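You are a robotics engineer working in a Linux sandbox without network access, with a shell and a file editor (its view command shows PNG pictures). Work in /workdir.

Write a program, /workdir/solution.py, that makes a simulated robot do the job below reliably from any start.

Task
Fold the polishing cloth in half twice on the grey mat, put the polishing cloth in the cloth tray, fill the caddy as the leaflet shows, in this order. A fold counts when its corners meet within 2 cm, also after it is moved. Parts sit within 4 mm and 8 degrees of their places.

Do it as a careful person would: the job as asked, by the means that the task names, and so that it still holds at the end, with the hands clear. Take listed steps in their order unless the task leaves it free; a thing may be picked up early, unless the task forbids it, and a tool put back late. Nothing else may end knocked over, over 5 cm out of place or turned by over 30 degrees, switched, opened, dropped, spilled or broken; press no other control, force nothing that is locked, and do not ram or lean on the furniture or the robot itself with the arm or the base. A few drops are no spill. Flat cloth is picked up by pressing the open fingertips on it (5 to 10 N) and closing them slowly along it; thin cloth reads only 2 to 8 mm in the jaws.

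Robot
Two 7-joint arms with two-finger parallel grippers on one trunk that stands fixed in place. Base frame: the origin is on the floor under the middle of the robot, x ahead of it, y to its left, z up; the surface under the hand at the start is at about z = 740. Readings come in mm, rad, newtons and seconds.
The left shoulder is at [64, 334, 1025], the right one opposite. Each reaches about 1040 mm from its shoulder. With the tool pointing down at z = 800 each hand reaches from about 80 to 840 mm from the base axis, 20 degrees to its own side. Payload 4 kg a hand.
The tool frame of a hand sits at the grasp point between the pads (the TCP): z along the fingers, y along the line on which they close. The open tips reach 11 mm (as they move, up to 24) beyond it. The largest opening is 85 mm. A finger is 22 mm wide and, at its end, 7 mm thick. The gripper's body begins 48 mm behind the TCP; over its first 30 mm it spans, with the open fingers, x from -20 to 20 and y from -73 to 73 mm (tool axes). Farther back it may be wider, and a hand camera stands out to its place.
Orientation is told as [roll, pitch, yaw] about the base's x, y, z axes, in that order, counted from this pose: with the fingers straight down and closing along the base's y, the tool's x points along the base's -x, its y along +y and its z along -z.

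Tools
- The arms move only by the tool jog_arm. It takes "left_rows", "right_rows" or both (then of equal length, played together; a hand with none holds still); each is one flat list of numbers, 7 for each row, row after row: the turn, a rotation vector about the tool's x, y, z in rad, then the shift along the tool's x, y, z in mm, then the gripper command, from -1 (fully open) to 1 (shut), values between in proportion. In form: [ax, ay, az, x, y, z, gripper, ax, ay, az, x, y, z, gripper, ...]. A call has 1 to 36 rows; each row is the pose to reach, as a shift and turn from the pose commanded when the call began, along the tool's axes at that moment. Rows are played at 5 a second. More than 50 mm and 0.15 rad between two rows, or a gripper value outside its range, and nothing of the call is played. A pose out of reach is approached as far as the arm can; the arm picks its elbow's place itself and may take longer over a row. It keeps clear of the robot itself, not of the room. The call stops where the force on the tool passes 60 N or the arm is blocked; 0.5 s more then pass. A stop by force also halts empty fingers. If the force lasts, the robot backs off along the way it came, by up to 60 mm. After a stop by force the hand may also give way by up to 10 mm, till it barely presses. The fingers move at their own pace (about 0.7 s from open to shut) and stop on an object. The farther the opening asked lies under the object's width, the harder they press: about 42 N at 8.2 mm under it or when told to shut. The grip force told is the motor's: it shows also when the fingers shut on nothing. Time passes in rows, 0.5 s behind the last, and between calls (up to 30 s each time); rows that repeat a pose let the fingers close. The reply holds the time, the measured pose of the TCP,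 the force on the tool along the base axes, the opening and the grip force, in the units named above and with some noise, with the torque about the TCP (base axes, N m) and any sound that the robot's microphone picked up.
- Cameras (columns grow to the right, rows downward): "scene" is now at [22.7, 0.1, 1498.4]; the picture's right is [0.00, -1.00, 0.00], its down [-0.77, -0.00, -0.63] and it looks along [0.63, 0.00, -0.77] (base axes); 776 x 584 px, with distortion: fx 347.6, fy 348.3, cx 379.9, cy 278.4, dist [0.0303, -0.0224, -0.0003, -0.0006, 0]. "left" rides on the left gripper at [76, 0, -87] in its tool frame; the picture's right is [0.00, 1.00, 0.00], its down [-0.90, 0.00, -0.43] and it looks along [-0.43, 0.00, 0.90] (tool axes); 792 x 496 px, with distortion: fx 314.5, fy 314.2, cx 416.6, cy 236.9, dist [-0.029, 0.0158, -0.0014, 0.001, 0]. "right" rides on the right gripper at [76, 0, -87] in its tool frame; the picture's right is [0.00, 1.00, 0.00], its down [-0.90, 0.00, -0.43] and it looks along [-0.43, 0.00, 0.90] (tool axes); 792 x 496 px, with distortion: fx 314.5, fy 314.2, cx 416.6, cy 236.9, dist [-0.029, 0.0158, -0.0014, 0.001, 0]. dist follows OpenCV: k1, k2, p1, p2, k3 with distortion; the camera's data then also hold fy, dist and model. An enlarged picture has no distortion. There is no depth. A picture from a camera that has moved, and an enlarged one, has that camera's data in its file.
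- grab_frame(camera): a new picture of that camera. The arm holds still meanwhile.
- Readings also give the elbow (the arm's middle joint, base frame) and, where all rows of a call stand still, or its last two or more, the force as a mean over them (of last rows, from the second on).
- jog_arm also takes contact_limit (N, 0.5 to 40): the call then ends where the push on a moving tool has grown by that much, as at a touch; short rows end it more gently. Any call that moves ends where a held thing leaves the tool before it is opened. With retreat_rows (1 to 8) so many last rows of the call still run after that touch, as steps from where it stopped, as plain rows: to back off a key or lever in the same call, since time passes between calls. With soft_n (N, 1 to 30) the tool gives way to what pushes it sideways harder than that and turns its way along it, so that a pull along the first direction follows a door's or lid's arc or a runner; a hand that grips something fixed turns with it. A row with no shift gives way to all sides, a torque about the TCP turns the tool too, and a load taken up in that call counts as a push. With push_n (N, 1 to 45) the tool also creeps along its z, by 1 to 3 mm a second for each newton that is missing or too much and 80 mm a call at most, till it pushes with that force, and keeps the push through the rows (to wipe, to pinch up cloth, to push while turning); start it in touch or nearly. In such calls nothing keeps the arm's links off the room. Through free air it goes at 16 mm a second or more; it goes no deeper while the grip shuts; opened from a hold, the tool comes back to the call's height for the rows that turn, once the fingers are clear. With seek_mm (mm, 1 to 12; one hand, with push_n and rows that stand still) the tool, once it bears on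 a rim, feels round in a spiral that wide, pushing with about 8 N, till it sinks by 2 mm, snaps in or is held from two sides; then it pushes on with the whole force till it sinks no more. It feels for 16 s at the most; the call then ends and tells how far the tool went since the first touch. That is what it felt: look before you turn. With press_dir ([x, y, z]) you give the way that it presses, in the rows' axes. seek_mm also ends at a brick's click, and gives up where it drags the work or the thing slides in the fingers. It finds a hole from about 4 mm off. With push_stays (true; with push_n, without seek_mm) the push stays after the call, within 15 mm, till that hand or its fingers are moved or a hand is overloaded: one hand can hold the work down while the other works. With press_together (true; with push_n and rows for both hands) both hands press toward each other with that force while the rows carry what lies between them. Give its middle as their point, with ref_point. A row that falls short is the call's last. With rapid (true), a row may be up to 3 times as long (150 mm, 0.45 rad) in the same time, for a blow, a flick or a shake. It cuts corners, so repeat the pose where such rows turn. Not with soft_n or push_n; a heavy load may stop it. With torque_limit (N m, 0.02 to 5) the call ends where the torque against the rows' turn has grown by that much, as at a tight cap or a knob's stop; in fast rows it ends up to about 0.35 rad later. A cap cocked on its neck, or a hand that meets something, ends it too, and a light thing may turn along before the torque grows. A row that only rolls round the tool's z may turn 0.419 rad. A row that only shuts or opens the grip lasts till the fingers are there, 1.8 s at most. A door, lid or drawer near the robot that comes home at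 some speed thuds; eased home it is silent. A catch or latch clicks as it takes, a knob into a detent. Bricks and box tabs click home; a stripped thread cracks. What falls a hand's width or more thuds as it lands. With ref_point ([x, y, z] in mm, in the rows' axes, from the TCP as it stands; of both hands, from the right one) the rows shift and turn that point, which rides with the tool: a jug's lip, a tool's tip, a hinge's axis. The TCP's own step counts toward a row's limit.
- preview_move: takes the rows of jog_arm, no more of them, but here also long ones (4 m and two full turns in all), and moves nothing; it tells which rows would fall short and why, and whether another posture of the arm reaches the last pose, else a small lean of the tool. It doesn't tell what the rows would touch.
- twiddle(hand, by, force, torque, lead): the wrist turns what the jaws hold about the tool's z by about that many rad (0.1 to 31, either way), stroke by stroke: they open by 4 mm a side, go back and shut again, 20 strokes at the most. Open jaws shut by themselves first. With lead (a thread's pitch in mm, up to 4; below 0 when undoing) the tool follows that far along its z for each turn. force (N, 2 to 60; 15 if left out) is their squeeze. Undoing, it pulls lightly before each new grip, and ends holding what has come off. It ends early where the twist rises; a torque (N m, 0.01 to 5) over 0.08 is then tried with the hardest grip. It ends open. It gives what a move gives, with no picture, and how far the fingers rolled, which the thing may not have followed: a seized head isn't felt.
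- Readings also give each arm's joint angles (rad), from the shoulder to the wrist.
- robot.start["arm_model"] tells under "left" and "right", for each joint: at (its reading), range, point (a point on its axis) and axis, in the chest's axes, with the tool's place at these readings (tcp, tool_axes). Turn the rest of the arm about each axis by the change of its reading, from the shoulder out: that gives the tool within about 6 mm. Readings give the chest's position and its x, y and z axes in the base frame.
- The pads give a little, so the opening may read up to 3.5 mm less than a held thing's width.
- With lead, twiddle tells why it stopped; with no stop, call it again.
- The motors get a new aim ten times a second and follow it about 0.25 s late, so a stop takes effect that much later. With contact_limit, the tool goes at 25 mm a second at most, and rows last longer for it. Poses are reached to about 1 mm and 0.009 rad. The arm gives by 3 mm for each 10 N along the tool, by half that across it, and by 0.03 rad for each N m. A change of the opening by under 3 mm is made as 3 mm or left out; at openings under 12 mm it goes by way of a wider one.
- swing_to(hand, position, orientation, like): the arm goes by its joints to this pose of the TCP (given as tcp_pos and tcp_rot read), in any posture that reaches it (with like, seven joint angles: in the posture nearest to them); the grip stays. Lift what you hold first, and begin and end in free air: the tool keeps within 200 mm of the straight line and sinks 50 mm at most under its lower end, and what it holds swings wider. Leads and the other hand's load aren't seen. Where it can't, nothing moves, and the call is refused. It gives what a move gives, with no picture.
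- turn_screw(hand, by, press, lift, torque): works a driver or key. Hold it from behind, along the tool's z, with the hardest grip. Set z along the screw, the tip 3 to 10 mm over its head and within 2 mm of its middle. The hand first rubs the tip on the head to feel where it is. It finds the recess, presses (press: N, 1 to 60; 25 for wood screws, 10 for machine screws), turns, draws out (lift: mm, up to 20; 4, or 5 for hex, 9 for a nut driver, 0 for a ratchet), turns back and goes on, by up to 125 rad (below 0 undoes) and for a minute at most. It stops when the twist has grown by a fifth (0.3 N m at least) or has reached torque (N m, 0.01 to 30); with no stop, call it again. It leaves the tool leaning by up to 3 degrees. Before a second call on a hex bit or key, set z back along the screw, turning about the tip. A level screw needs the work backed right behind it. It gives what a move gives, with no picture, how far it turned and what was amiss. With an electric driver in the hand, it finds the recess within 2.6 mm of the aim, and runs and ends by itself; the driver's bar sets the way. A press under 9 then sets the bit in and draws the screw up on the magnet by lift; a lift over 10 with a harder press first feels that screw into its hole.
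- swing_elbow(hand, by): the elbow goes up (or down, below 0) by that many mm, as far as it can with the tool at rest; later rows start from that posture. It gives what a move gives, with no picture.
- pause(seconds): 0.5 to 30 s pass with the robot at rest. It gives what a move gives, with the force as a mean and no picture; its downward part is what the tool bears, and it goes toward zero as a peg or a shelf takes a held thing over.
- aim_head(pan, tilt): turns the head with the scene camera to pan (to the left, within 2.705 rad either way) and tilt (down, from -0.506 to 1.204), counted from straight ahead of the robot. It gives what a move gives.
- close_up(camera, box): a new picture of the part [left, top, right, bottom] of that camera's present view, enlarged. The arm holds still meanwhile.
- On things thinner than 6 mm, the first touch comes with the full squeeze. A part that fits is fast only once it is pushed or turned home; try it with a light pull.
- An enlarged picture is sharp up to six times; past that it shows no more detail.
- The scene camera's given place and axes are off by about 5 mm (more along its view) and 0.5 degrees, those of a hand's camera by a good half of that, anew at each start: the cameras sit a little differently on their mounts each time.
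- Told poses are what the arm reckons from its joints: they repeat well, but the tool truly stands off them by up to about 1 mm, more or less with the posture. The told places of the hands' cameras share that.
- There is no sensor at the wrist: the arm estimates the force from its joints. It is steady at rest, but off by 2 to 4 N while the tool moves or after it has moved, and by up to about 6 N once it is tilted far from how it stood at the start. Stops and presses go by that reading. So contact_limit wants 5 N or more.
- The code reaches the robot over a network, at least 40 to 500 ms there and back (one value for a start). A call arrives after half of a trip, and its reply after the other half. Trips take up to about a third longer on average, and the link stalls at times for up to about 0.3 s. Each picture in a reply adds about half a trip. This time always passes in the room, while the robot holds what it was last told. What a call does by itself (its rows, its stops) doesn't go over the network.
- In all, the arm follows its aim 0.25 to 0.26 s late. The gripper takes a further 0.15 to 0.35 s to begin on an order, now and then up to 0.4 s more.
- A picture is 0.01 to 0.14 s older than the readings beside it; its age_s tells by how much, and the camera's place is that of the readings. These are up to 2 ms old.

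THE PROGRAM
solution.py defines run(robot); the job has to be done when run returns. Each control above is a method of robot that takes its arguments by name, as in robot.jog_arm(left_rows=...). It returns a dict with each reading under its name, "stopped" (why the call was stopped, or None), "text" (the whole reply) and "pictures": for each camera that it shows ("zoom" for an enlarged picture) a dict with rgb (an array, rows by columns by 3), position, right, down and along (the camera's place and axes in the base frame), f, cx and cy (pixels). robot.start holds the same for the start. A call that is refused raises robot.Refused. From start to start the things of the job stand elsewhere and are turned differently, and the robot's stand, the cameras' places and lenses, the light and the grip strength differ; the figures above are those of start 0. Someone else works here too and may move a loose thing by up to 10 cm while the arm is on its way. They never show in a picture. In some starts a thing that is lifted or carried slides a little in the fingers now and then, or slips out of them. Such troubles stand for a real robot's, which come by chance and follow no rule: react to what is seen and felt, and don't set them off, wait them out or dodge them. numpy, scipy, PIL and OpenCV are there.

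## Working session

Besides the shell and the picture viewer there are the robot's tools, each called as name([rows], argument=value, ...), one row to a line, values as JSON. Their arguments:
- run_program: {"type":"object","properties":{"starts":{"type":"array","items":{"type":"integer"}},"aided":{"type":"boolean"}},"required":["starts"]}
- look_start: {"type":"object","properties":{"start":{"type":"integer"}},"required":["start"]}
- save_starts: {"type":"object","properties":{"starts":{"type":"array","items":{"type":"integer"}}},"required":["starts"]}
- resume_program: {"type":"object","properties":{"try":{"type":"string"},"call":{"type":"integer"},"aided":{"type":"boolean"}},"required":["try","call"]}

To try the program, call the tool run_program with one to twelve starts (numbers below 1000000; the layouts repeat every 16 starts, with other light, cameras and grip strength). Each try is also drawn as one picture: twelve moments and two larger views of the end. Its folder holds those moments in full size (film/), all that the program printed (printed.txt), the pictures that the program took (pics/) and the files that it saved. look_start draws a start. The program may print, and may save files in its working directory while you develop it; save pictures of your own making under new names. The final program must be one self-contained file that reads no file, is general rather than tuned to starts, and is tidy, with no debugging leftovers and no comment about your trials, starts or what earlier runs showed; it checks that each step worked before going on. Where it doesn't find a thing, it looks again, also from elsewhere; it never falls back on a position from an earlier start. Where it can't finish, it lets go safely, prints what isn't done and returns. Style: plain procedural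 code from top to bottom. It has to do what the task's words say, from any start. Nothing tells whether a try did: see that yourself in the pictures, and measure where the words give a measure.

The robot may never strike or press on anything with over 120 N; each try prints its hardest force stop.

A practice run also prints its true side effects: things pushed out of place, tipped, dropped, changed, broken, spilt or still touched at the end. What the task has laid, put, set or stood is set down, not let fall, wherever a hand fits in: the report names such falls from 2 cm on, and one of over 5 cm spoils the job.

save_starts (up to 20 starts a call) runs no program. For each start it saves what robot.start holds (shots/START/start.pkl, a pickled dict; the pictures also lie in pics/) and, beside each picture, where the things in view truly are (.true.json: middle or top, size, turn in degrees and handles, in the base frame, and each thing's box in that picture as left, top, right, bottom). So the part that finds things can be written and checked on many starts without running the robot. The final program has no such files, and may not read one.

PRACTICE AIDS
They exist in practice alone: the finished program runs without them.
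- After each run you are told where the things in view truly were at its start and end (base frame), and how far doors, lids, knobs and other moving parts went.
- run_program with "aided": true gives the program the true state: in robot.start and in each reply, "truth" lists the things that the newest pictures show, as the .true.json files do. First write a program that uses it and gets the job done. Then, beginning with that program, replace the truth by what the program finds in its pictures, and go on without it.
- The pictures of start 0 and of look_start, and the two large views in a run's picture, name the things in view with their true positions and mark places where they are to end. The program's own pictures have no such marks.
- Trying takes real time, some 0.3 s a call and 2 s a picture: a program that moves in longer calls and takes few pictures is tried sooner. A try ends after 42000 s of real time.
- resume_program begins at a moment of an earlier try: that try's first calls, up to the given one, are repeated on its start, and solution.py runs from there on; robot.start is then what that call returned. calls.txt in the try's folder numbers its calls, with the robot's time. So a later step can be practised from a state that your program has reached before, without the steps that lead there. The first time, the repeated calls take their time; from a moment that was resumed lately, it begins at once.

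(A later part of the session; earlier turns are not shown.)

```bash
cd /workdir; cat src/e_paths.py src/x_run.py src/z_dev.py dev/h3.py dev/build.sh
```

```text
# ---------------------------------------------------------------- keeping clear

def hand_spheres(gap):
    """The hand and wrist as balls (x, y, z, radius) in the tool's frame; the fingertips come first."""
    reach, half = tip_length(gap), gap / 2
    pairs = [(5, half + 3.5, reach - 6, 6), (-5, half + 3.5, reach - 6, 6), (0, half + 5, reach - 22, 12),
             (0, half + 14, reach - 45, 16), (0, 31 + half / 2, -62, 21), (0, 14, -68, 20), (58, 28, -168, 30)]
    single = [(0, 0, -118, 40), (0, 0, -160, 46), (0, 0, -205, 46), (0, 0, -255, 48), (80, 0, -98, 30), (55, 0, -130, 26)]
    return np.array([(x, side * y, z, r) for x, y, z, r in pairs for side in (1, -1)] + single)


def part_spheres(name, foot, axis):
    heights, radii = np.array([ring for _, profile in PARTS[name]["shape"] for ring in profile]).T
    along = np.linspace(8, heights[-1] - 6, 9)
    return np.column_stack([foot + along[:, None] * axis, np.interp(along, heights, radii) + 1])


def caddy_spheres(middle, angle):
    points = np.array([(x, y, -14) for x in np.linspace(-88, 88, 11) for y in (-15, 0, 15)])
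    return np.column_stack([middle + points @ spin(Z, angle).T, np.full(len(points), 16)])


def hole(name):
    """The middle of the floor of the part's hole."""
    middle, angle = state["caddy"]
    return middle + PARTS[name]["hole"][0] * heading(angle) - HOLE_DEPTH * Z


def obstacles(*without):
    """The leaflet, the caddy and the parts as balls."""
    left, right = state["leaflet"]
    back = np.cross(unit(left - right), Z)
    spheres = [[(*(left + (right - left) * k + (17 + 0.5 * z) * back + z * Z), 18)
                for k in np.linspace(0.035, 0.965, 14) for z in range(15, 260, 30)]]
    if "caddy" not in without:
        spheres.append(caddy_spheres(*state["caddy"]))
    spheres += [part_spheres(name, *place) for name, place in state["parts"].items() if name not in without]
    spheres += [part_spheres(name, hole(name), Z) for name in state["seated"] if name not in without]
    return np.vstack(spheres)


def distance(spheres, others):
    return float(np.min(cdist(spheres[:, :3], others[:, :3]) - spheres[:, 3:] - others[:, 3]))


def clearance(hand, p, R, gap, others, load=None, spare=0.08):
    """How far the arm and its load keep from the room; far below zero where it can't reach."""
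    _, elbow, room = posture(hand, p, R)
    if room < spare:
        return -100 + 100 * room
    own = hand_spheres(gap) if load is None else np.vstack([hand_spheres(gap), load])
    own[:, :3] = p + own[:, :3] @ R.T
    arm = np.column_stack([np.linspace(p - WRIST_TO_TCP * R[:, 2], elbow, 4), np.full(4, 58)])
    above = np.min(own[6:20, 2] - own[6:20, 3]) - TABLE
    own = np.vstack([own, arm])
    return min(distance(own, others), np.min(own[:, 1] - own[:, 3]) - state["wall"], above)


def open_air(hand, p, R, height):
    """A place for the hand, near p, that is high and well away from the wall and the leaflet."""
    wrist_side = max(WRIST_TO_TCP * R[1, 2] - 70, 0)
    spot = vec(min(p[0], state["front"] + 300), max(p[1], state["wall"] + 200 + wrist_side), height)
    shifts = sorted((vec(x, y, 0) for x in range(-400, 401, 25) for y in (0, 50, 100)), key=norm)
    return next((spot + shift for shift in shifts if posture(hand, spot + shift, R)[2] > 0.2), spot)


def go(hand, p, R, gap, others, load):
    """Go to a pose by the lowest way that is clear."""
    p0, R0 = state["aim"][hand]
    turn, spare = turn_between(R0, R), 0.08 if posture(hand, p0, R0)[2] > 0.08 else -1

    def clear(way):
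        poses = [(a + (b - a) * k, Rotation.from_rotvec(turn * (s + (t - s) * k)).as_matrix() @ R0)
                 for (a, s), (b, t) in zip([(p0, 0)] + way, way) for k in np.linspace(0, 1, 2 + int(norm(b - a) / 25))]
        return min(clearance(hand, *at, gap, others, load, spare) for at in poses)

    wanted = min(15, *(clearance(hand, *at, gap, others, load, spare) for at in ((p0, R0), (p, R)))) - 2
    ways = [[(level(p0, max(p0[2], z)), 0), (level(p, max(p[2], z)), 1)] for z in (0, max(p0[2], p[2]), 900, 940, 980)]
    for z in (900, 990):
        first, last = open_air(hand, p0, R0, max(p0[2], z)), open_air(hand, p, R, max(p[2], z))
        ways += [[(last, 1)], [(first, 0), (last, 1)], [(level(p0, first[2]), 0), (first, 0), (last, 1), (level(p, last[2]), 1)]]
    best = (-np.inf, None)
    for way in ways:
        best = max(best, (clear(way + [(p, 1)]), way), key=lambda option: option[0])
        if best[0] > wanted:
            break
    note('go', p, best[0], wanted, [w[0] for w in best[1]]) #dbg
    need(best[0] > min(wanted, 0) - 5, f"there is no clear way for the {hand} hand")
    way = [(a, Rotation.from_rotvec(turn * s).as_matrix() @ R0, gap) for a, s in best[1] if min(norm(a - p0), norm(a - p)) > 1]
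    need(move({hand: way + [(p, R, gap)]}, step=45 if load is None else 30, hold=1), f"the {hand} hand was stopped on its way")


def travel(hand, p, R, gap, carried=None):
    """Go to a pose round whatever is in the way; large turns are made high up, by the joints."""
    others, load = obstacles(carried), state["load"] if carried else None
    p0, R0 = state["aim"][hand]
    angles, elbow, _ = posture(hand, p0, R0)
    strayed = norm(state["now"][hand + "_elbow"] - elbow) > 70
    wound = abs(posture(hand, p, R)[0][6] - joints(hand)[6]) > 2.2
    if strayed or wound or norm(turn_between(R0, R)) > 0.75:
        height = 1010 if carried else 970
        if p0[2] < height - 5 or p0[1] < state["wall"] + 160:
            go(hand, open_air(hand, p0, R0, height), R0, state["gap"][hand], others, load)
        try:
            swing(hand, open_air(hand, p, R, max(height, p[2])), R)
        except state["robot"].Refused:
            swing(hand, vec(430, SIDE[hand] * 250, 1030), upright(X))
            swing(hand, open_air(hand, p, R, max(height, p[2])), R)
    go(hand, p, R, gap, others, load)


def park(hand, carried=None):
    """Take the hand to where it hides nothing of the mat from the head."""
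    p = vec(215, -320, 1000) if hand == "right" else vec(300, 420, 1000)
    if norm(state["aim"][hand][0] - p) > 10:
        travel(hand, p, upright(X), state["gap"][hand], carried)


# ---------------------------------------------------------------- the job

def get_ready(robot):
    """Bring the arms into a known posture, find the things and tune the cameras to the arms."""
    start = robot.start
    state.update(robot=robot, now=start, gap=dict.fromkeys(HANDS, OPEN), held=None, parts={}, seated=set(), tried=[], pinching=set(), cameras={},
                 arms=start["arm_model"], fix=dict.fromkeys((*HANDS, "scene"), np.zeros(6)))
    state["aim"], state["caddy shift"] = {hand: pose(hand) for hand in HANDS}, np.zeros(3)
    for hand in HANDS:
        view, (p, R) = view_of(start["pictures"][hand]), pose(hand)
        state["cameras"][hand] = dict(view, place=R.T @ (view["place"] - p), axes=view["axes"] @ R)
    robot.aim_head(pan=0, tilt=0.9)
    state["cameras"]["scene"] = view_of(robot.grab_frame(camera="scene")["pictures"]["scene"])
    move({"left": (vec(400, 300, 1020),), "right": (vec(430, -230, 1020),)})
    swing("left", vec(300, 420, 1000), upright(X))
    swing("right", vec(380, -260, 1000), upright(X))
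    move({"right": (vec(215, -320, 1000),)}, hold=1)
    view = look("scene", vec(560, -60, TABLE), 480)
    tray = find_tray(view)
    need(tray is not None, "the tray is not to be seen")
    state["tray"] = tray[0]
    find_bounds(view, tray[0])
    note('bounds', state['front'], state['wall'], *state['leaflet']) #dbg
    survey()
    calibrate()


def calibrate():
    """Tune the hand cameras on the fingers, then the head's on where they see the tray and the caddy."""
    for _ in range(3):
        before = state["tray"], state["caddy"][0]
        R = pointed(upright(X), X, 0.5)
        travel("left", before[0] + vec(-105, 0, 220), R, OPEN)
        travel("right", vec(before[1][0] - 40, max(before[1][1], state["wall"] + 150), 950), R, OPEN)
        tuned = [calibrate_hand_camera(hand) for hand in HANDS]
        close = find_tray(look("left", before[0], 175)), find_caddy(look("right", before[1], 130))
        for hand in HANDS:
            park(hand)
        view = look("scene", (before[0] + before[1]) / 2, 380)
        seen = find_tray(view), find_caddy(view)
        need(seen[0] and seen[1], "the tray or the caddy is not to be seen")
        state["tray"], state["caddy"] = seen[0][0], seen[1]
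        if all(tuned) and all(close) and all(norm(a[0] - b) < 4 for a, b in zip(seen, before)):
            break
    else:
        raise Failed("the cameras can't be tuned")
    true, pixels = np.array([place for place, _ in close]), project(view, np.array([place for place, _ in seen]))
    doubt = vec(3, 3, 6, 0.005, 0.005, 0.005)
    state["fix"]["scene"] = doubt * least_squares(
        lambda q: np.append((project(corrected(view, q * doubt), true) - pixels) * 2, q), np.zeros(6)).x
    state["tray"], state["caddy"] = true[0], close[1]
    find_bounds(corrected(view, state["fix"]["scene"]), true[0])
    note('calib', true, state['fix']['scene'][:3], state['fix']['scene'][3:] * 1000, state['front'], state['wall']) #dbg


def succeeds(step, /, *arguments, **options):
    """Whether a step runs through without a mishap."""
    try:
        step(*arguments, **options)
    except (Failed, state["robot"].Refused) as trouble:
        note('FAILED', step.__name__, *arguments[:1] * (step is not move), trouble) #dbg
        state["trouble"] = str(trouble)
        return False
    return True


def put_back():
    """Set the held part down on a free place of the mat."""
    name, foot, _ = state["held"]
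    p, R = pose("right")
    move({"right": (p + 30 * Z,)}, step=15)
    drop = min(np.min(state["load"][:, :3] @ R[2] - state["load"][:, 3]), foot @ R[2])
    poses = [(level(spot - turned @ foot, TABLE - drop), turned)
             for spot in free_spots(name, lambda place: True)[:6] for turned in (spin(Z, k * np.pi / 4) @ R for k in range(8))]
    set_down(name, *best_pose(poses, width("right") + 15, obstacles(), R, 70)[1:])


def free_hands():
    """After a mishap: set down what is held, open the jaws and lift the hands."""
    for hand in HANDS:
        state["aim"][hand] = pose(hand)
    if state["held"] and holds(state["held"][0]) and not succeeds(put_back) and state["held"]:
        move({"right": (level(pose("right")[0], TABLE),)}, step=10, contact_limit=6)
        state["aim"]["right"] = pose("right")
        let_go()
    state["held"] = None
    if state["pinching"]:
        places = {hand: tips(hand) - state["origin"] for hand in state["pinching"]}
        ways = {hand: tips_at(spot(max(ahead, min(up, 200)), left, min(up, 35)), state["aim"][hand][1])
                for hand, (ahead, left, up) in places.items()}
        succeeds(move, ways, step=20, contact_limit=10)
        release(*places)
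    for hand in HANDS:
        p, R = state["aim"][hand]
        if p[2] < 860:
            move({hand: [(p + 2 * Z, None, min(width(hand) + 15, OPEN)), (p + 2 * Z,), (p + 90 * Z,)]}, step=20)


def attempt(step, *arguments, tries=4):
    """Do a step, starting it afresh after a mishap."""
    for _ in range(tries):
        if succeeds(step, *arguments):
            return
        succeeds(free_hands)
    raise Failed(state["trouble"])


# ---- dev only
import os, re, sys, pickle, time, traceback
say = print
LOG = []
def note(*a):
    def f(x):
        if isinstance(x, np.ndarray): return str(np.round(x, 2 if x.size and abs(x).max() < 7 else 0).tolist()).replace('.0,', ',').replace('.0]', ']').replace(' ', '')
        if isinstance(x, (float, np.floating)): return f'{x:.2f}'
        return str(x)
    with open('out.txt', 'a') as o: o.write(' '.join(f(x) for x in a) + '\n')
def variant():
    m = re.search(r'start(\d+)', os.getcwd()); return int(m.group(1)) // 16 if m else None
TRUTH = {}
def true_corners(): return np.array(TRUTH['polishing cloth']['own_corners'])
class Spy:
    def __init__(s, robot):
        s.r = robot; s.start = robot.start; s.Refused = robot.Refused; s.n = 0; s.t0 = time.time(); s.clock = 0
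        for t in robot.start.get('truth', []): TRUTH[t['name']] = t
    def __getattr__(s, name):
        def call(**kw):
            who = '<'.join(f.name for f in traceback.extract_stack()[::-1][1:5] if f.name not in ('move', 'look', 'run', '<module>', '<listcomp>'))
            try: r = getattr(s.r, name)(**kw)
            except s.Refused as e: note('REFUSED', name, who, e); raise
            s.n += 1; s.clock = r.get('clock', s.clock)
            for t in r.get('truth') or []: TRUTH[t['name']] = t
            e = dict(n=s.n, name=name, who=who, kw=kw, r={k: v for k, v in r.items() if k != 'pictures'}, aim=dict(state.get('aim', {})))
            for k, p in (r.get('pictures') or {}).items():
                e['pic'] = dict(p, rgb=cv2.imencode('.jpg', np.ascontiguousarray(p['rgb']), [1, 97, cv2.IMWRITE_JPEG_SAMPLING_FACTOR, cv2.IMWRITE_JPEG_SAMPLING_FACTOR_444])[1]); e['fix'] = dict(state.get('fix', {}))
            with open('log.pkl', 'ab') as o: pickle.dump(e, o)
            t = f'#{s.n} [{s.clock:.0f} {time.time()-s.t0:.0f}] {name[:5]} {who}'
            if 'left_tcp_pos' in r:
                for h in HANDS:
                    if h + '_rows' in kw or kw.get('hand') == h:
                        t += f" |{h[0]} {r[h+'_tcp_pos']} F{np.round(r[h+'_wrist_force']).astype(int).tolist()} w{r[h+'_gripper_width']} e{np.round(r[h+'_elbow']).astype(int).tolist()} j{np.min(JOINT_LIMIT-np.abs(r[h+'_joint angles'])):.2f}"
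                ex = [l for l in r['text'].split('\n') if l and not l.startswith(('clock', 'left_', 'right_', 'chest', 'head', 'left joints', 'right joints', 'truth'))]
                t += ' ' + ' '.join(ex)[:260]
            else: t += ' ' + kw.get('camera', '')
            note(t.replace(', ', ','))
            return r
        return call
main_run = globals().get('run')
def run(robot):
    try: (globals().get('experiment') or main_run)(Spy(robot))
    except Exception:
        note(traceback.format_exc()); say(traceback.format_exc()[-600:])
def snap(tag, c, r):
    look('scene', c, r)
    if TRUTH: note('K', tag, true_corners() - state['origin'], TRUTH['polishing cloth']['top_z'] - 740)


def corner_shots(tag, hands=HANDS):
    k = true_corners()
    look('scene', level(k.mean(0), 745) + 60 * X + 70 * Y * (np.ptp(k[:, 1]) < 100), 115 + np.ptp(k[:, 1]) / 4)
    k = true_corners()
    for h in hands:
        c = k[np.argmax(k @ (SIDE[h] * Y - X))]
        if norm(level(pose(h)[0] - c)) < 330: look(h, c + 20 * X, 60)
    k = true_corners(); note('K', tag, k - state['origin'], TRUTH['polishing cloth']['top_z'] - 740, round(cdist(k, k).max()))
    return k
def pairs(k):
    out = {}
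    for h in HANDS:
        a, b = np.argsort(-SIDE[h] * k[:, 1])[:2]
        out[h] = (k[a], k[b]) if a in state['tops'] else (k[b], k[a])
    return out
TOPS = [None]
_lay_out = lay_out
def lay_out():
    o = _lay_out(); TOPS[0] = true_corners(); return o
V2 = [(45, 16, .6, 44, 1), (20, 16, .6, 44, 1), (70, 0, .7, 44, 0), (45, 16, .75, 44, 0), (32, 16, .6, 44, 0), (32, 16, .75, 44, 1),
      (45, 16, .6, 37, 1), (62, 0, .7, 44, 1), (20, 16, .75, 44, 0), (45, 16, .6, 44, 0), (32, 16, .6, 44, 1), (45, 16, .75, 44, 1)]
def first(v):
    make_room(); note('origin', state['origin'], state['front'])
    spread((42, 55)[v % 2], 4); state['near'] = fold_once(4, 6, .25)
    state['tops'] = list(np.argsort(-TOPS[0][:, 2] - TOPS[0][:, 0])[:2])
def mend(v):
    k = corner_shots('fold1'); P = pairs(k); corners = state['near']
    along = unit(corners['left'] - corners['right']); back = np.cross(along, Z); d = {h: unit(back - SIDE[h] * along) for h in HANDS}
    note('E1', *[P[h][0] - P[h][1] for h in HANDS])
    if max(norm(a - b) for a, b in P.values()) > 55: raise Failed('bad fold 1')
    smooth({h: (corners[h], d[h]) for h in HANDS}, 2); step_aside(*HANDS)
    k = corner_shots('ironed'); P = pairs(k); note('E1', *[P[h][0] - P[h][1] for h in HANDS])
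def second(v):
    near, far, tilt, bite, wipe = V2[v]; note('V', *V2[v])
    if tilt > .6 and any(intrusion(part_spheres(n, *p), 170, 325) > 0 for n, p in state['parts'].items() if p[1][2] > .9): tilt = .6; note('V lowered')
    c, along, back, depth = fold_again(near, far, tilt, bite, wipe)
    k = corner_shots('fold2', ['right'])
    need(cdist(k, k).max() < 90, 'bad fold 2')
    smooth({'right': (c + 10 * back, along)}, 4); smooth({'right': (c + (depth - 25) * back, along)}, 5); step_aside('right')
    corner_shots('ironed2', ['right'])
def third(v):
    put_in_tray((55, 85)[v // 2 % 2], (38, 50)[v // 4 % 2])
    move({'left': (state['tray'] + vec(-130, -60, 190), upright(X), 30)}); k = true_corners(); look('left', k.mean(0) + 20 * X, 60)
    move({"left": (spot(-20, 480, 200), upright(X))}); corner_shots('tray', [])
def bundle_away():
    c = cloth_outline(spot(150, 40), 400).mean(0); R = pointed(upright(X), X, 0.15); T = state['tray']
    move({'left': [tips_at(c + 170 * Z, R, OPEN), tips_at(c + 60 * Z, R, OPEN)]}); move({'left': tips_at(c + 4 * Z, R, OPEN)}, step=10, contact_limit=10)
    move({'left': (None, None, 0)}, hold=4)
    move({'left': [tips_at(c + 260 * Z, R), tips_at(T + 260 * Z, R), tips_at(T + 45 * Z, R)]}); move({'left': (None, None, OPEN)}, hold=4); move({'left': tips_at(T + 220 * Z, R, OPEN)})
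def experiment(robot):
    st = int(re.search(r'start(\d+)', os.getcwd()).group(1)); v = st // 16 - 40
    get_ready(robot)
    if v >= 12:
        attempt(make_room); bundle_away(); attempt(return_caddy)
        for name in PARTS:
            try: attempt(fill_hole, name, tries=3)
            except Failed as e: say('gave up', name, e)
        survey(); return
    try:
        attempt(first, v, tries=1); attempt(mend, v, tries=1); attempt(second, v, tries=1); attempt(third, v, tries=1)
    except Failed as e: say('gave up cloth', e)
#!/bin/bash
# dev/build.sh [experiment files]  -> solution.py with the spy;   dev/build.sh final -> clean solution.py
cd /workdir
if [ "$1" = final ]; then cat src/[a-y]_*.py | grep -v '#dbg$' > solution.py; else cat src/[a-y]_*.py "$@" src/z_dev.py > solution.py; fi
python3 -m py_compile solution.py && date
```

```bash
cd /workdir; cat src/f_parts.py
```

```text
# ---------------------------------------------------------------- the parts and the caddy

def is_seated(view, name):
    """Whether the view shows the part upright in its hole."""
    shape = [(shade, [(max(h, HOLE_DEPTH), r) for h, r in profile]) for shade, profile in PARTS[name]["shape"]]
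    foot = hole(name)
    pixels = project(view, part_spheres(name, foot, Z)[:, :3])
    if pixels.min() < 0 or np.any(pixels >= view["rgb"].shape[1::-1]):
        return False
    margin = 32 * view["f"] / norm(foot - view["place"])
    score = matcher(view, PARTS[name]["colour"], [(shade, rings(profile)) for shade, profile in shape], pixels, margin)
    shift, quality = best_fit(lambda q: score(foot + level(q), np.eye(3)), (0, 0), (2, 2))
    note('seated', name, shift, quality) #dbg
    return quality > 0.5 and norm(shift) < 7


def look_down(p, radius=300):
    """A view of a place from the right hand, as nearly from above as the arm manages."""
    travel("right", vec(min(p[0], 640), max(p[1], state["wall"] + 150), 1020), upright(X), state["gap"]["right"])
    return look("right", level(p, TABLE), radius)


def survey():
    """Find the caddy and the parts with the head, and from above where that fails or a part seems to have fallen."""
    for hand in HANDS:
        park(hand)
    missing = ["caddy", *PARTS]
    for spot in ("head", "caddy", (100, 200), (330, 200), (200, 480)):
        if spot == "head":
            view = look("scene", vec(state["front"] + 200, state["wall"] + 310, TABLE), 330)
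        elif spot != "caddy" or "caddy" in state:
            view = look_down(state["caddy"][0] - 30 * X if spot == "caddy" else vec(state["front"], state["wall"]) + spot)
        if "caddy" in missing and (place := find_caddy(view)):
            state["caddy"] = place
            missing.remove("caddy")
        for name in [] if "caddy" in missing else list(missing):
            if is_seated(view, name):
                state["seated"].add(name)
                state["parts"].pop(name, None)
                missing.remove(name)
            elif (place := find_part(view, name)) and (name not in state["seated"] or norm(level(place[0] - hole(name))) > 15):
                state["seated"].discard(name)
                state["parts"][name] = place
                missing.remove(name)
        if not missing:
            break
    note('survey', missing, *state.get('caddy', ()), sorted(n[:3] for n in state['seated']), *[x for p in state['parts'].values() for x in p]) #dbg
    need("caddy" not in missing, "the caddy is not to be seen")
    for name, (foot, axis) in list(state["parts"].items()):
        if name in missing:
            del state["parts"][name]
        elif axis[2] < 0.9 and name != "lens brush":
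            state["parts"][name] = find_part(look_down(foot + 45 * axis, 110), name) or (foot, axis)


def grip_poses(name, foot, axis, lean, flip, depth=0.0):
    """Poses that hold the part with the tool leaning off its axis; the jaws close level."""
    if axis[2] > 0.9:
        sides = [heading(angle) for angle in np.arange(24) * np.pi / 12]
    else:
        sides = [unit(np.cross(axis, np.cross(axis, Z)))]
    point = foot + PARTS[name]["grip"] * axis
    for side in sides:
        z = np.sin(lean) * side - np.cos(lean) * axis
        x = flip * (np.cos(lean) * side + np.sin(lean) * axis)
        yield point - depth * z, np.column_stack([x, np.cross(z, x), z])


def best_pose(poses, gap, others, near, rise):
    """The pose with most room round it and above it, and its merit."""
    def merit(p, R):
        room = min(clearance("right", p, R, gap, others), 18)
        if room > -20:
            room = min(room, clearance("right", p + rise * Z, R, gap, others))
        return room + 10 * min(posture("right", p, R)[2], 0.45) - 1.5 * norm(turn_between(near, R))
    return max(((merit(p, R), p, R) for p, R in poses), key=lambda option: option[0])


def plan_grip(name, goal_axis, goal_foot):
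    """The best way to take the part and bring it to its goal: merit, lean, flip, depth and the pose to take it."""
    part, (foot, axis) = PARTS[name], state["parts"][name]
    others, gap = obstacles(name), part["width"] + 20
    tall = part["shape"][-1][1][-1][0] - part["grip"] > 45
    if axis[2] > 0.9:
        leans = (0.55, 0.75) if tall else (0, 0.3, 0.55, 0.75)
    else:
        leans = (0.8, 1.0, 1.2) if goal_axis[2] > 0.9 else (np.pi / 2, 1.25, 1.9)
    plans = []
    for lean, flip in [(lean, flip) for lean in leans for flip in ((1, -1) if lean else (1,))]:
        if axis[2] > 0.9:
            depths = (0, 12) if lean and foot[1] < state["wall"] + 40 else (0,)
        else:
            p, R = next(grip_poses(name, foot, axis, lean, flip))
            lowest = p[2] + tip_length(part["width"]) * R[2, 2] - 9 * abs(R[2, 0])
            depths = (max(TABLE + 2 - lowest, 0) / -R[2, 2],)
        for depth in depths:
            taking, p, R = best_pose(grip_poses(name, foot, axis, lean, flip, depth), gap, others, upright(X), 100)
            placing = best_pose(grip_poses(name, goal_foot, goal_axis, lean, flip, depth), gap - 6, others, R, 70)[0]
            merit = min(taking, placing) + 0.2 * max(taking, placing) - 5 * lean + flip - 6 * state["tried"].count((name, lean, flip))
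            plans.append((merit, lean, flip, depth, p, R))
    return max(plans, key=lambda plan: plan[0])


def holds(name):
    return width("right") > PARTS[name]["squeeze"] + 2


def take(name, goal_axis, goal_foot):
    """Pick a part up, after a close look at it. Returns the lean, flip and depth of the grip."""
    part = PARTS[name]
    gap = part["width"] + 20
    for _ in range(4):
        merit, lean, flip, depth, p, R = plan_grip(name, goal_axis, goal_foot)
        note('plan', name, merit, lean, flip, depth, p, R[:, 2], R[:, 0]) #dbg
        need(merit > -10, f"the {name} can't be reached")
        travel("right", p + 100 * Z, R, gap)
        old_foot, old_axis = state["parts"][name]
        old_point = old_foot + part["grip"] * old_axis
        places = (find_part(look(camera, old_foot + 55 * old_axis, 95), name) for camera in ("right", "scene"))
        place = next(filter(None, places), None)
        state["tried"] += [(name, lean, flip)] * (place is None)
        need(place is not None, f"the {name} is not where it was")
        foot, axis = state["parts"][name] = place
        point = foot + part["grip"] * axis
        if norm(point - old_point) < 14 and axis @ old_axis > 0.98:
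            break
    else:
        raise Failed(f"the {name} won't stay put")
    R = spin(Z, 0 if axis[2] > 0.9 else bearing(axis) - bearing(old_axis)) @ R
    p = point - depth * R[:, 2]
    state["tried"].append((name, lean, flip))
    need(move({"right": [(p + 95 * Z, R)]}, hold=1), "the hand was stopped")
    state["aim"]["right"] = pose("right")
    need(move({"right": (p,)}, hold=1, contact_limit=9), f"the hand met something on its way to the {name}")
    move({"right": (None, None, part["squeeze"])}, hold=5)
    note('took', name, foot, axis, width('right'), state['now']['right_finger_force']) #dbg
    need(holds(name), f"the jaws missed the {name}")
    state["tried"].pop()
    p, R = pose("right")
    state["held"] = name, R.T @ (foot - p) + Y * (R[:, 1] @ (p - point)), unit(R.T @ axis * vec(1, 0, 1))
    state["load"] = part_spheres(*state["held"])
    del state["parts"][name]
    need(move({"right": (p + 22 * Z,)}, step=15), f"the {name} slipped")
    return lean, flip, depth


def check_grip(views):
    """See whether the held part has slid in the jaws."""
    name, foot, axis = state["held"]
    p, R = pose("right")
    grip, across = PARTS[name]["grip"], np.cross(Y, axis)
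    scores = []
    for view in views:
        pixels = project(view, part_spheres(name, p + R @ foot, R @ axis)[:, :3])
        pixels = np.clip(pixels, 0, np.array(view["rgb"].shape[1::-1]) - 1)
        area = 0.4 * PARTS[name]["width"] * grip * (view["f"] / norm(p - view["place"])) ** 2
        scores.append(part_matcher(view, name, pixels, 0.9 * view["f"] / norm(p - view["place"]), floor=area))

    def shifted(q):
        turned = spin(Y, q[2]) @ axis
        return foot + grip * (axis - turned) + q[0] * across + q[1] * axis, turned

    def likely(q):
        new_foot, new_axis = shifted(q)
        return sum(score(p + R @ new_foot, R @ new_axis) for score in scores) - 0.02 * np.sum(np.log1p((q / vec(2, 4, 0.05)) ** 2))

    q, quality = max((best_fit(likely, np.zeros(3), size * vec(1, 1, 0.02)) for size in (4, -8)), key=lambda fit: fit[1])
    note('grip', name, q[:2], np.degrees(q[2]), quality, likely(np.zeros(3))) #dbg
    if quality > max(likely(np.zeros(3)) + 0.28, 0.5):
        state["held"] = name, *shifted(q)
        state["load"] = part_spheres(*state["held"])


def holding_pose(R, goal_foot):
    """The pose near R that has the held part upright with its foot at the goal."""
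    _, foot, axis = state["held"]
    tipped = np.cross(R @ axis, Z)
    R = spin(tipped, np.arcsin(norm(tipped))) @ R
    return goal_foot - R @ foot, R


def let_go():
    """Open the jaws and draw the hand up."""
    name, state["held"] = state["held"][0], None
    move({"right": (None, None, min(width("right") + 15, OPEN))}, hold=3)
    p, R = state["aim"]["right"]
    rise = next(z for z in (100, 85, 70, 55, 0) if z == 0 or posture("right", p + z * Z, R)[2] > 0.05)
    need(move({"right": (p + rise * Z,)}, step=20, hold=1), f"the hand was stopped as it left the {name}")


def bring_over_hole(name, grip):
    """Carry the held part over its hole, and make sure that the caddy is still there. Returns the tool's rotation."""
    def unmoved(place):
        return norm(place[0] - state["caddy"][0]) + 80 * abs(wrap(place[1] - state["caddy"][1])) < 4

    sure = False
    for _ in range(4):
        poses = grip_poses(name, hole(name), Z, *grip)
        R = best_pose(poses, PARTS[name]["width"] + 14, obstacles(), state["aim"]["right"][1], 70)[2]
        travel("right", *holding_pose(R, hole(name) + (HOLE_DEPTH + 20) * Z), state["gap"]["right"], name)
        views = [look(camera, hole(name) + 50 * Z, reach) for camera, reach in (("scene", 170), ("right", 110))]
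        check_grip(views)
        fits = (fit_caddy(view, *state["caddy"]) for view in views)
        if sure or any(quality > 0.22 and unmoved(place) for place, quality in fits):
            return R
        park("right", name)
        place = find_caddy(look("scene", state["caddy"][0], 260))
        need(place is not None, "the caddy is not to be seen")
        sure, state["caddy"] = unmoved(place), place
    raise Failed("the caddy won't stay put")


def insert(name, grip):
    """Feel for the hole with light touches, the likeliest places first, and push the held part home."""
    home, R = holding_pose(bring_over_hole(name, grip), hole(name))
    steps = np.arange(-8, 8.1, 0.2)
    spots = grid(steps, steps, 0).reshape(-1, 3)
    odds = (4 + np.sum(spots ** 2, axis=1) / 2.5 + (spots @ R[:, 1]) ** 2 / 2) ** -2.0
    rim = home[2] + HOLE_DEPTH
    hover = rim + 8
    for _ in range(45):
        spot = spots[odds.argmax()]
        need(move({"right": (level(home + spot, hover), R)}, step=6, hold=1) and holds(name), f"the {name} slipped")
        state["aim"]["right"] = pose("right")
        move({"right": [(level(home + spot, hover), R), (home + spot - 7 * Z,)]}, step=2, contact_limit=6)
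        p = pose("right")[0]
        note('down', name, spot, p - home, width('right')) #dbg
        if home[2] + 3 < p[2] < rim - 5:
            move({"right": (None,)}, hold=5, push_n=14, press_dir=[float(v) for v in -R[2]])
        if pose("right")[0][2] < rim - 14:
            let_go()
            state["seated"].add(name)
            return
        hover = max(p[2], rim - 2) + 4
        for tried, share in ((level(p - home), 0.9), (spot, 0.3)):
            odds *= 1 - share * np.exp(-(np.linalg.norm(spots - tried, axis=1) / 1.1) ** 4)
    raise Failed(f"the {name} won't go into its hole")


def free_spots(name, allowed):
    """Places on the mat where the part could be set down with room round it, the nearest first."""
    others = obstacles(name)
    here = state["parts"][name][0] if name in state["parts"] else pose("right")[0]
    spots = grid(state["front"] + np.arange(45, 460, 20), state["wall"] + np.arange(55, 640, 20), TABLE).reshape(-1, 3)
    spots = [p for p in spots if on_mat(p, 40) and allowed(p)]
    room = [distance(np.array([[*p + z * Z, PARTS[name]["width"] / 2] for z in (14, 60)]), others) for p in spots]
    costs = [norm(level(p - here)) + 6 * max(60 - r, 0) + max(norm(level(p - SHOULDER["right"])) - 620, 0) * 3
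             + 3 * max(state["wall"] + 110 - p[1], 0) for p, r in zip(spots, room)]
    return [spots[k] for k in np.argsort(costs) if room[k] > 15]


def set_down(name, p, R):
    """Lower the held thing onto the mat at this pose and leave it."""
    travel("right", p + 22 * Z, R, state["gap"]["right"], name)
    move({"right": (p - 12 * Z,)}, step=5, contact_limit=5)
    need(pose("right")[0][2] < p[2] + 17, f"the {name} met something as it was lowered")
    move({"right": (pose("right")[0],)})
    let_go()


def best_goal(name, goals):
    """The merit of moving the part to the first of these places (foot, axis) that the hand can manage well, and that place."""
    return max(((min(plan_grip(name, axis, foot)[0], 8), (foot, axis)) for foot, axis in goals), key=lambda option: option[0], default=(-99, None))


def shift_part(name, foot, axis):
    """Move a part to another place on the mat."""
    lean, flip, depth = take(name, axis, foot)
    poses = grip_poses(name, foot, axis, lean, flip, depth)
    set_down(name, *best_pose(poses, PARTS[name]["width"] + 14, obstacles(), state["aim"]["right"][1], 70)[1:])
    state["parts"][name] = foot, axis


def fill_hole(name):
    """Put a part into its hole. One that lies badly for that is first turned in the open."""
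    survey()
    if name in state["seated"]:
        return
    need(name in state["parts"], f"the {name} is not to be seen")
    merit = plan_grip(name, Z, hole(name))[0]
    if state["parts"][name][1][2] < 0.9 and merit < 8:
        others = obstacles(name)
        spots = free_spots(name, lambda p: p[1] > state["wall"] + 300 and p[0] > state["front"] + 110 and p[1] < state["tray"][1] - 230)
        goals = [lying(name, *p[:2], np.pi * 0.85) for p in spots]
        better, goal = best_goal(name, [goal for goal in goals if distance(part_spheres(name, *goal), others) > 60][:4])
        if better > merit:
            shift_part(name, *goal)
    insert(name, take(name, Z, hole(name)))


def shift_caddy(shifts):
    """Carry the empty caddy by the first of these shifts whose way is clear. Returns whether there was one."""
    (middle, angle), others = state["caddy"], obstacles("caddy")
    for shift in shifts:
        way = np.vstack([caddy_spheres(middle + k * shift, angle) for k in (0.5, 1)])
        if distance(way, others) > 4 and way[:, 1].min() > state["wall"] + 25:
            break
    else:
        return False
    poses = [tips_at(middle + along * heading(angle) - 20 * Z, pointed(upright(end * heading(angle)), heading(angle), lean), CADDY[1])[:2]
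             for along in (-10, 15, -35) for end in (1, -1) for lean in (0, 0.3, -0.3)]
    p, R = max(poses, key=lambda at: sum(best_pose([(at[0] + way, at[1])], OPEN, others, upright(X), 100)[0] for way in (0, shift)))
    travel("right", p + 110 * Z, R, OPEN)
    place = find_caddy(look("right", middle, 130))
    if place is None or norm(place[0] - middle) > 4:
        return True
    need(move({"right": (p,)}, hold=1, contact_limit=9), "the hand met something on its way to the caddy")
    move({"right": (None, None, CADDY[1] - 8)}, hold=5)
    need(width("right") > CADDY[1] - 5, "the jaws missed the caddy")
    carried = move({"right": [(p + 4 * Z,), (p + shift + 4 * Z,), (p + shift,)]}, step=8, hold=1, contact_limit=15)
    move({"right": (level(pose("right")[0], p[2]),)}, step=4)
    shift = level(pose("right")[0] - p)
    state["caddy"], state["caddy shift"] = (middle + shift, place[1]), state["caddy shift"] + shift
    move({"right": (None, None, OPEN)}, hold=3)
    need(move({"right": (pose("right")[0] + 90 * Z,)}, step=20) and carried, "the caddy met something on its way")
    return True
```

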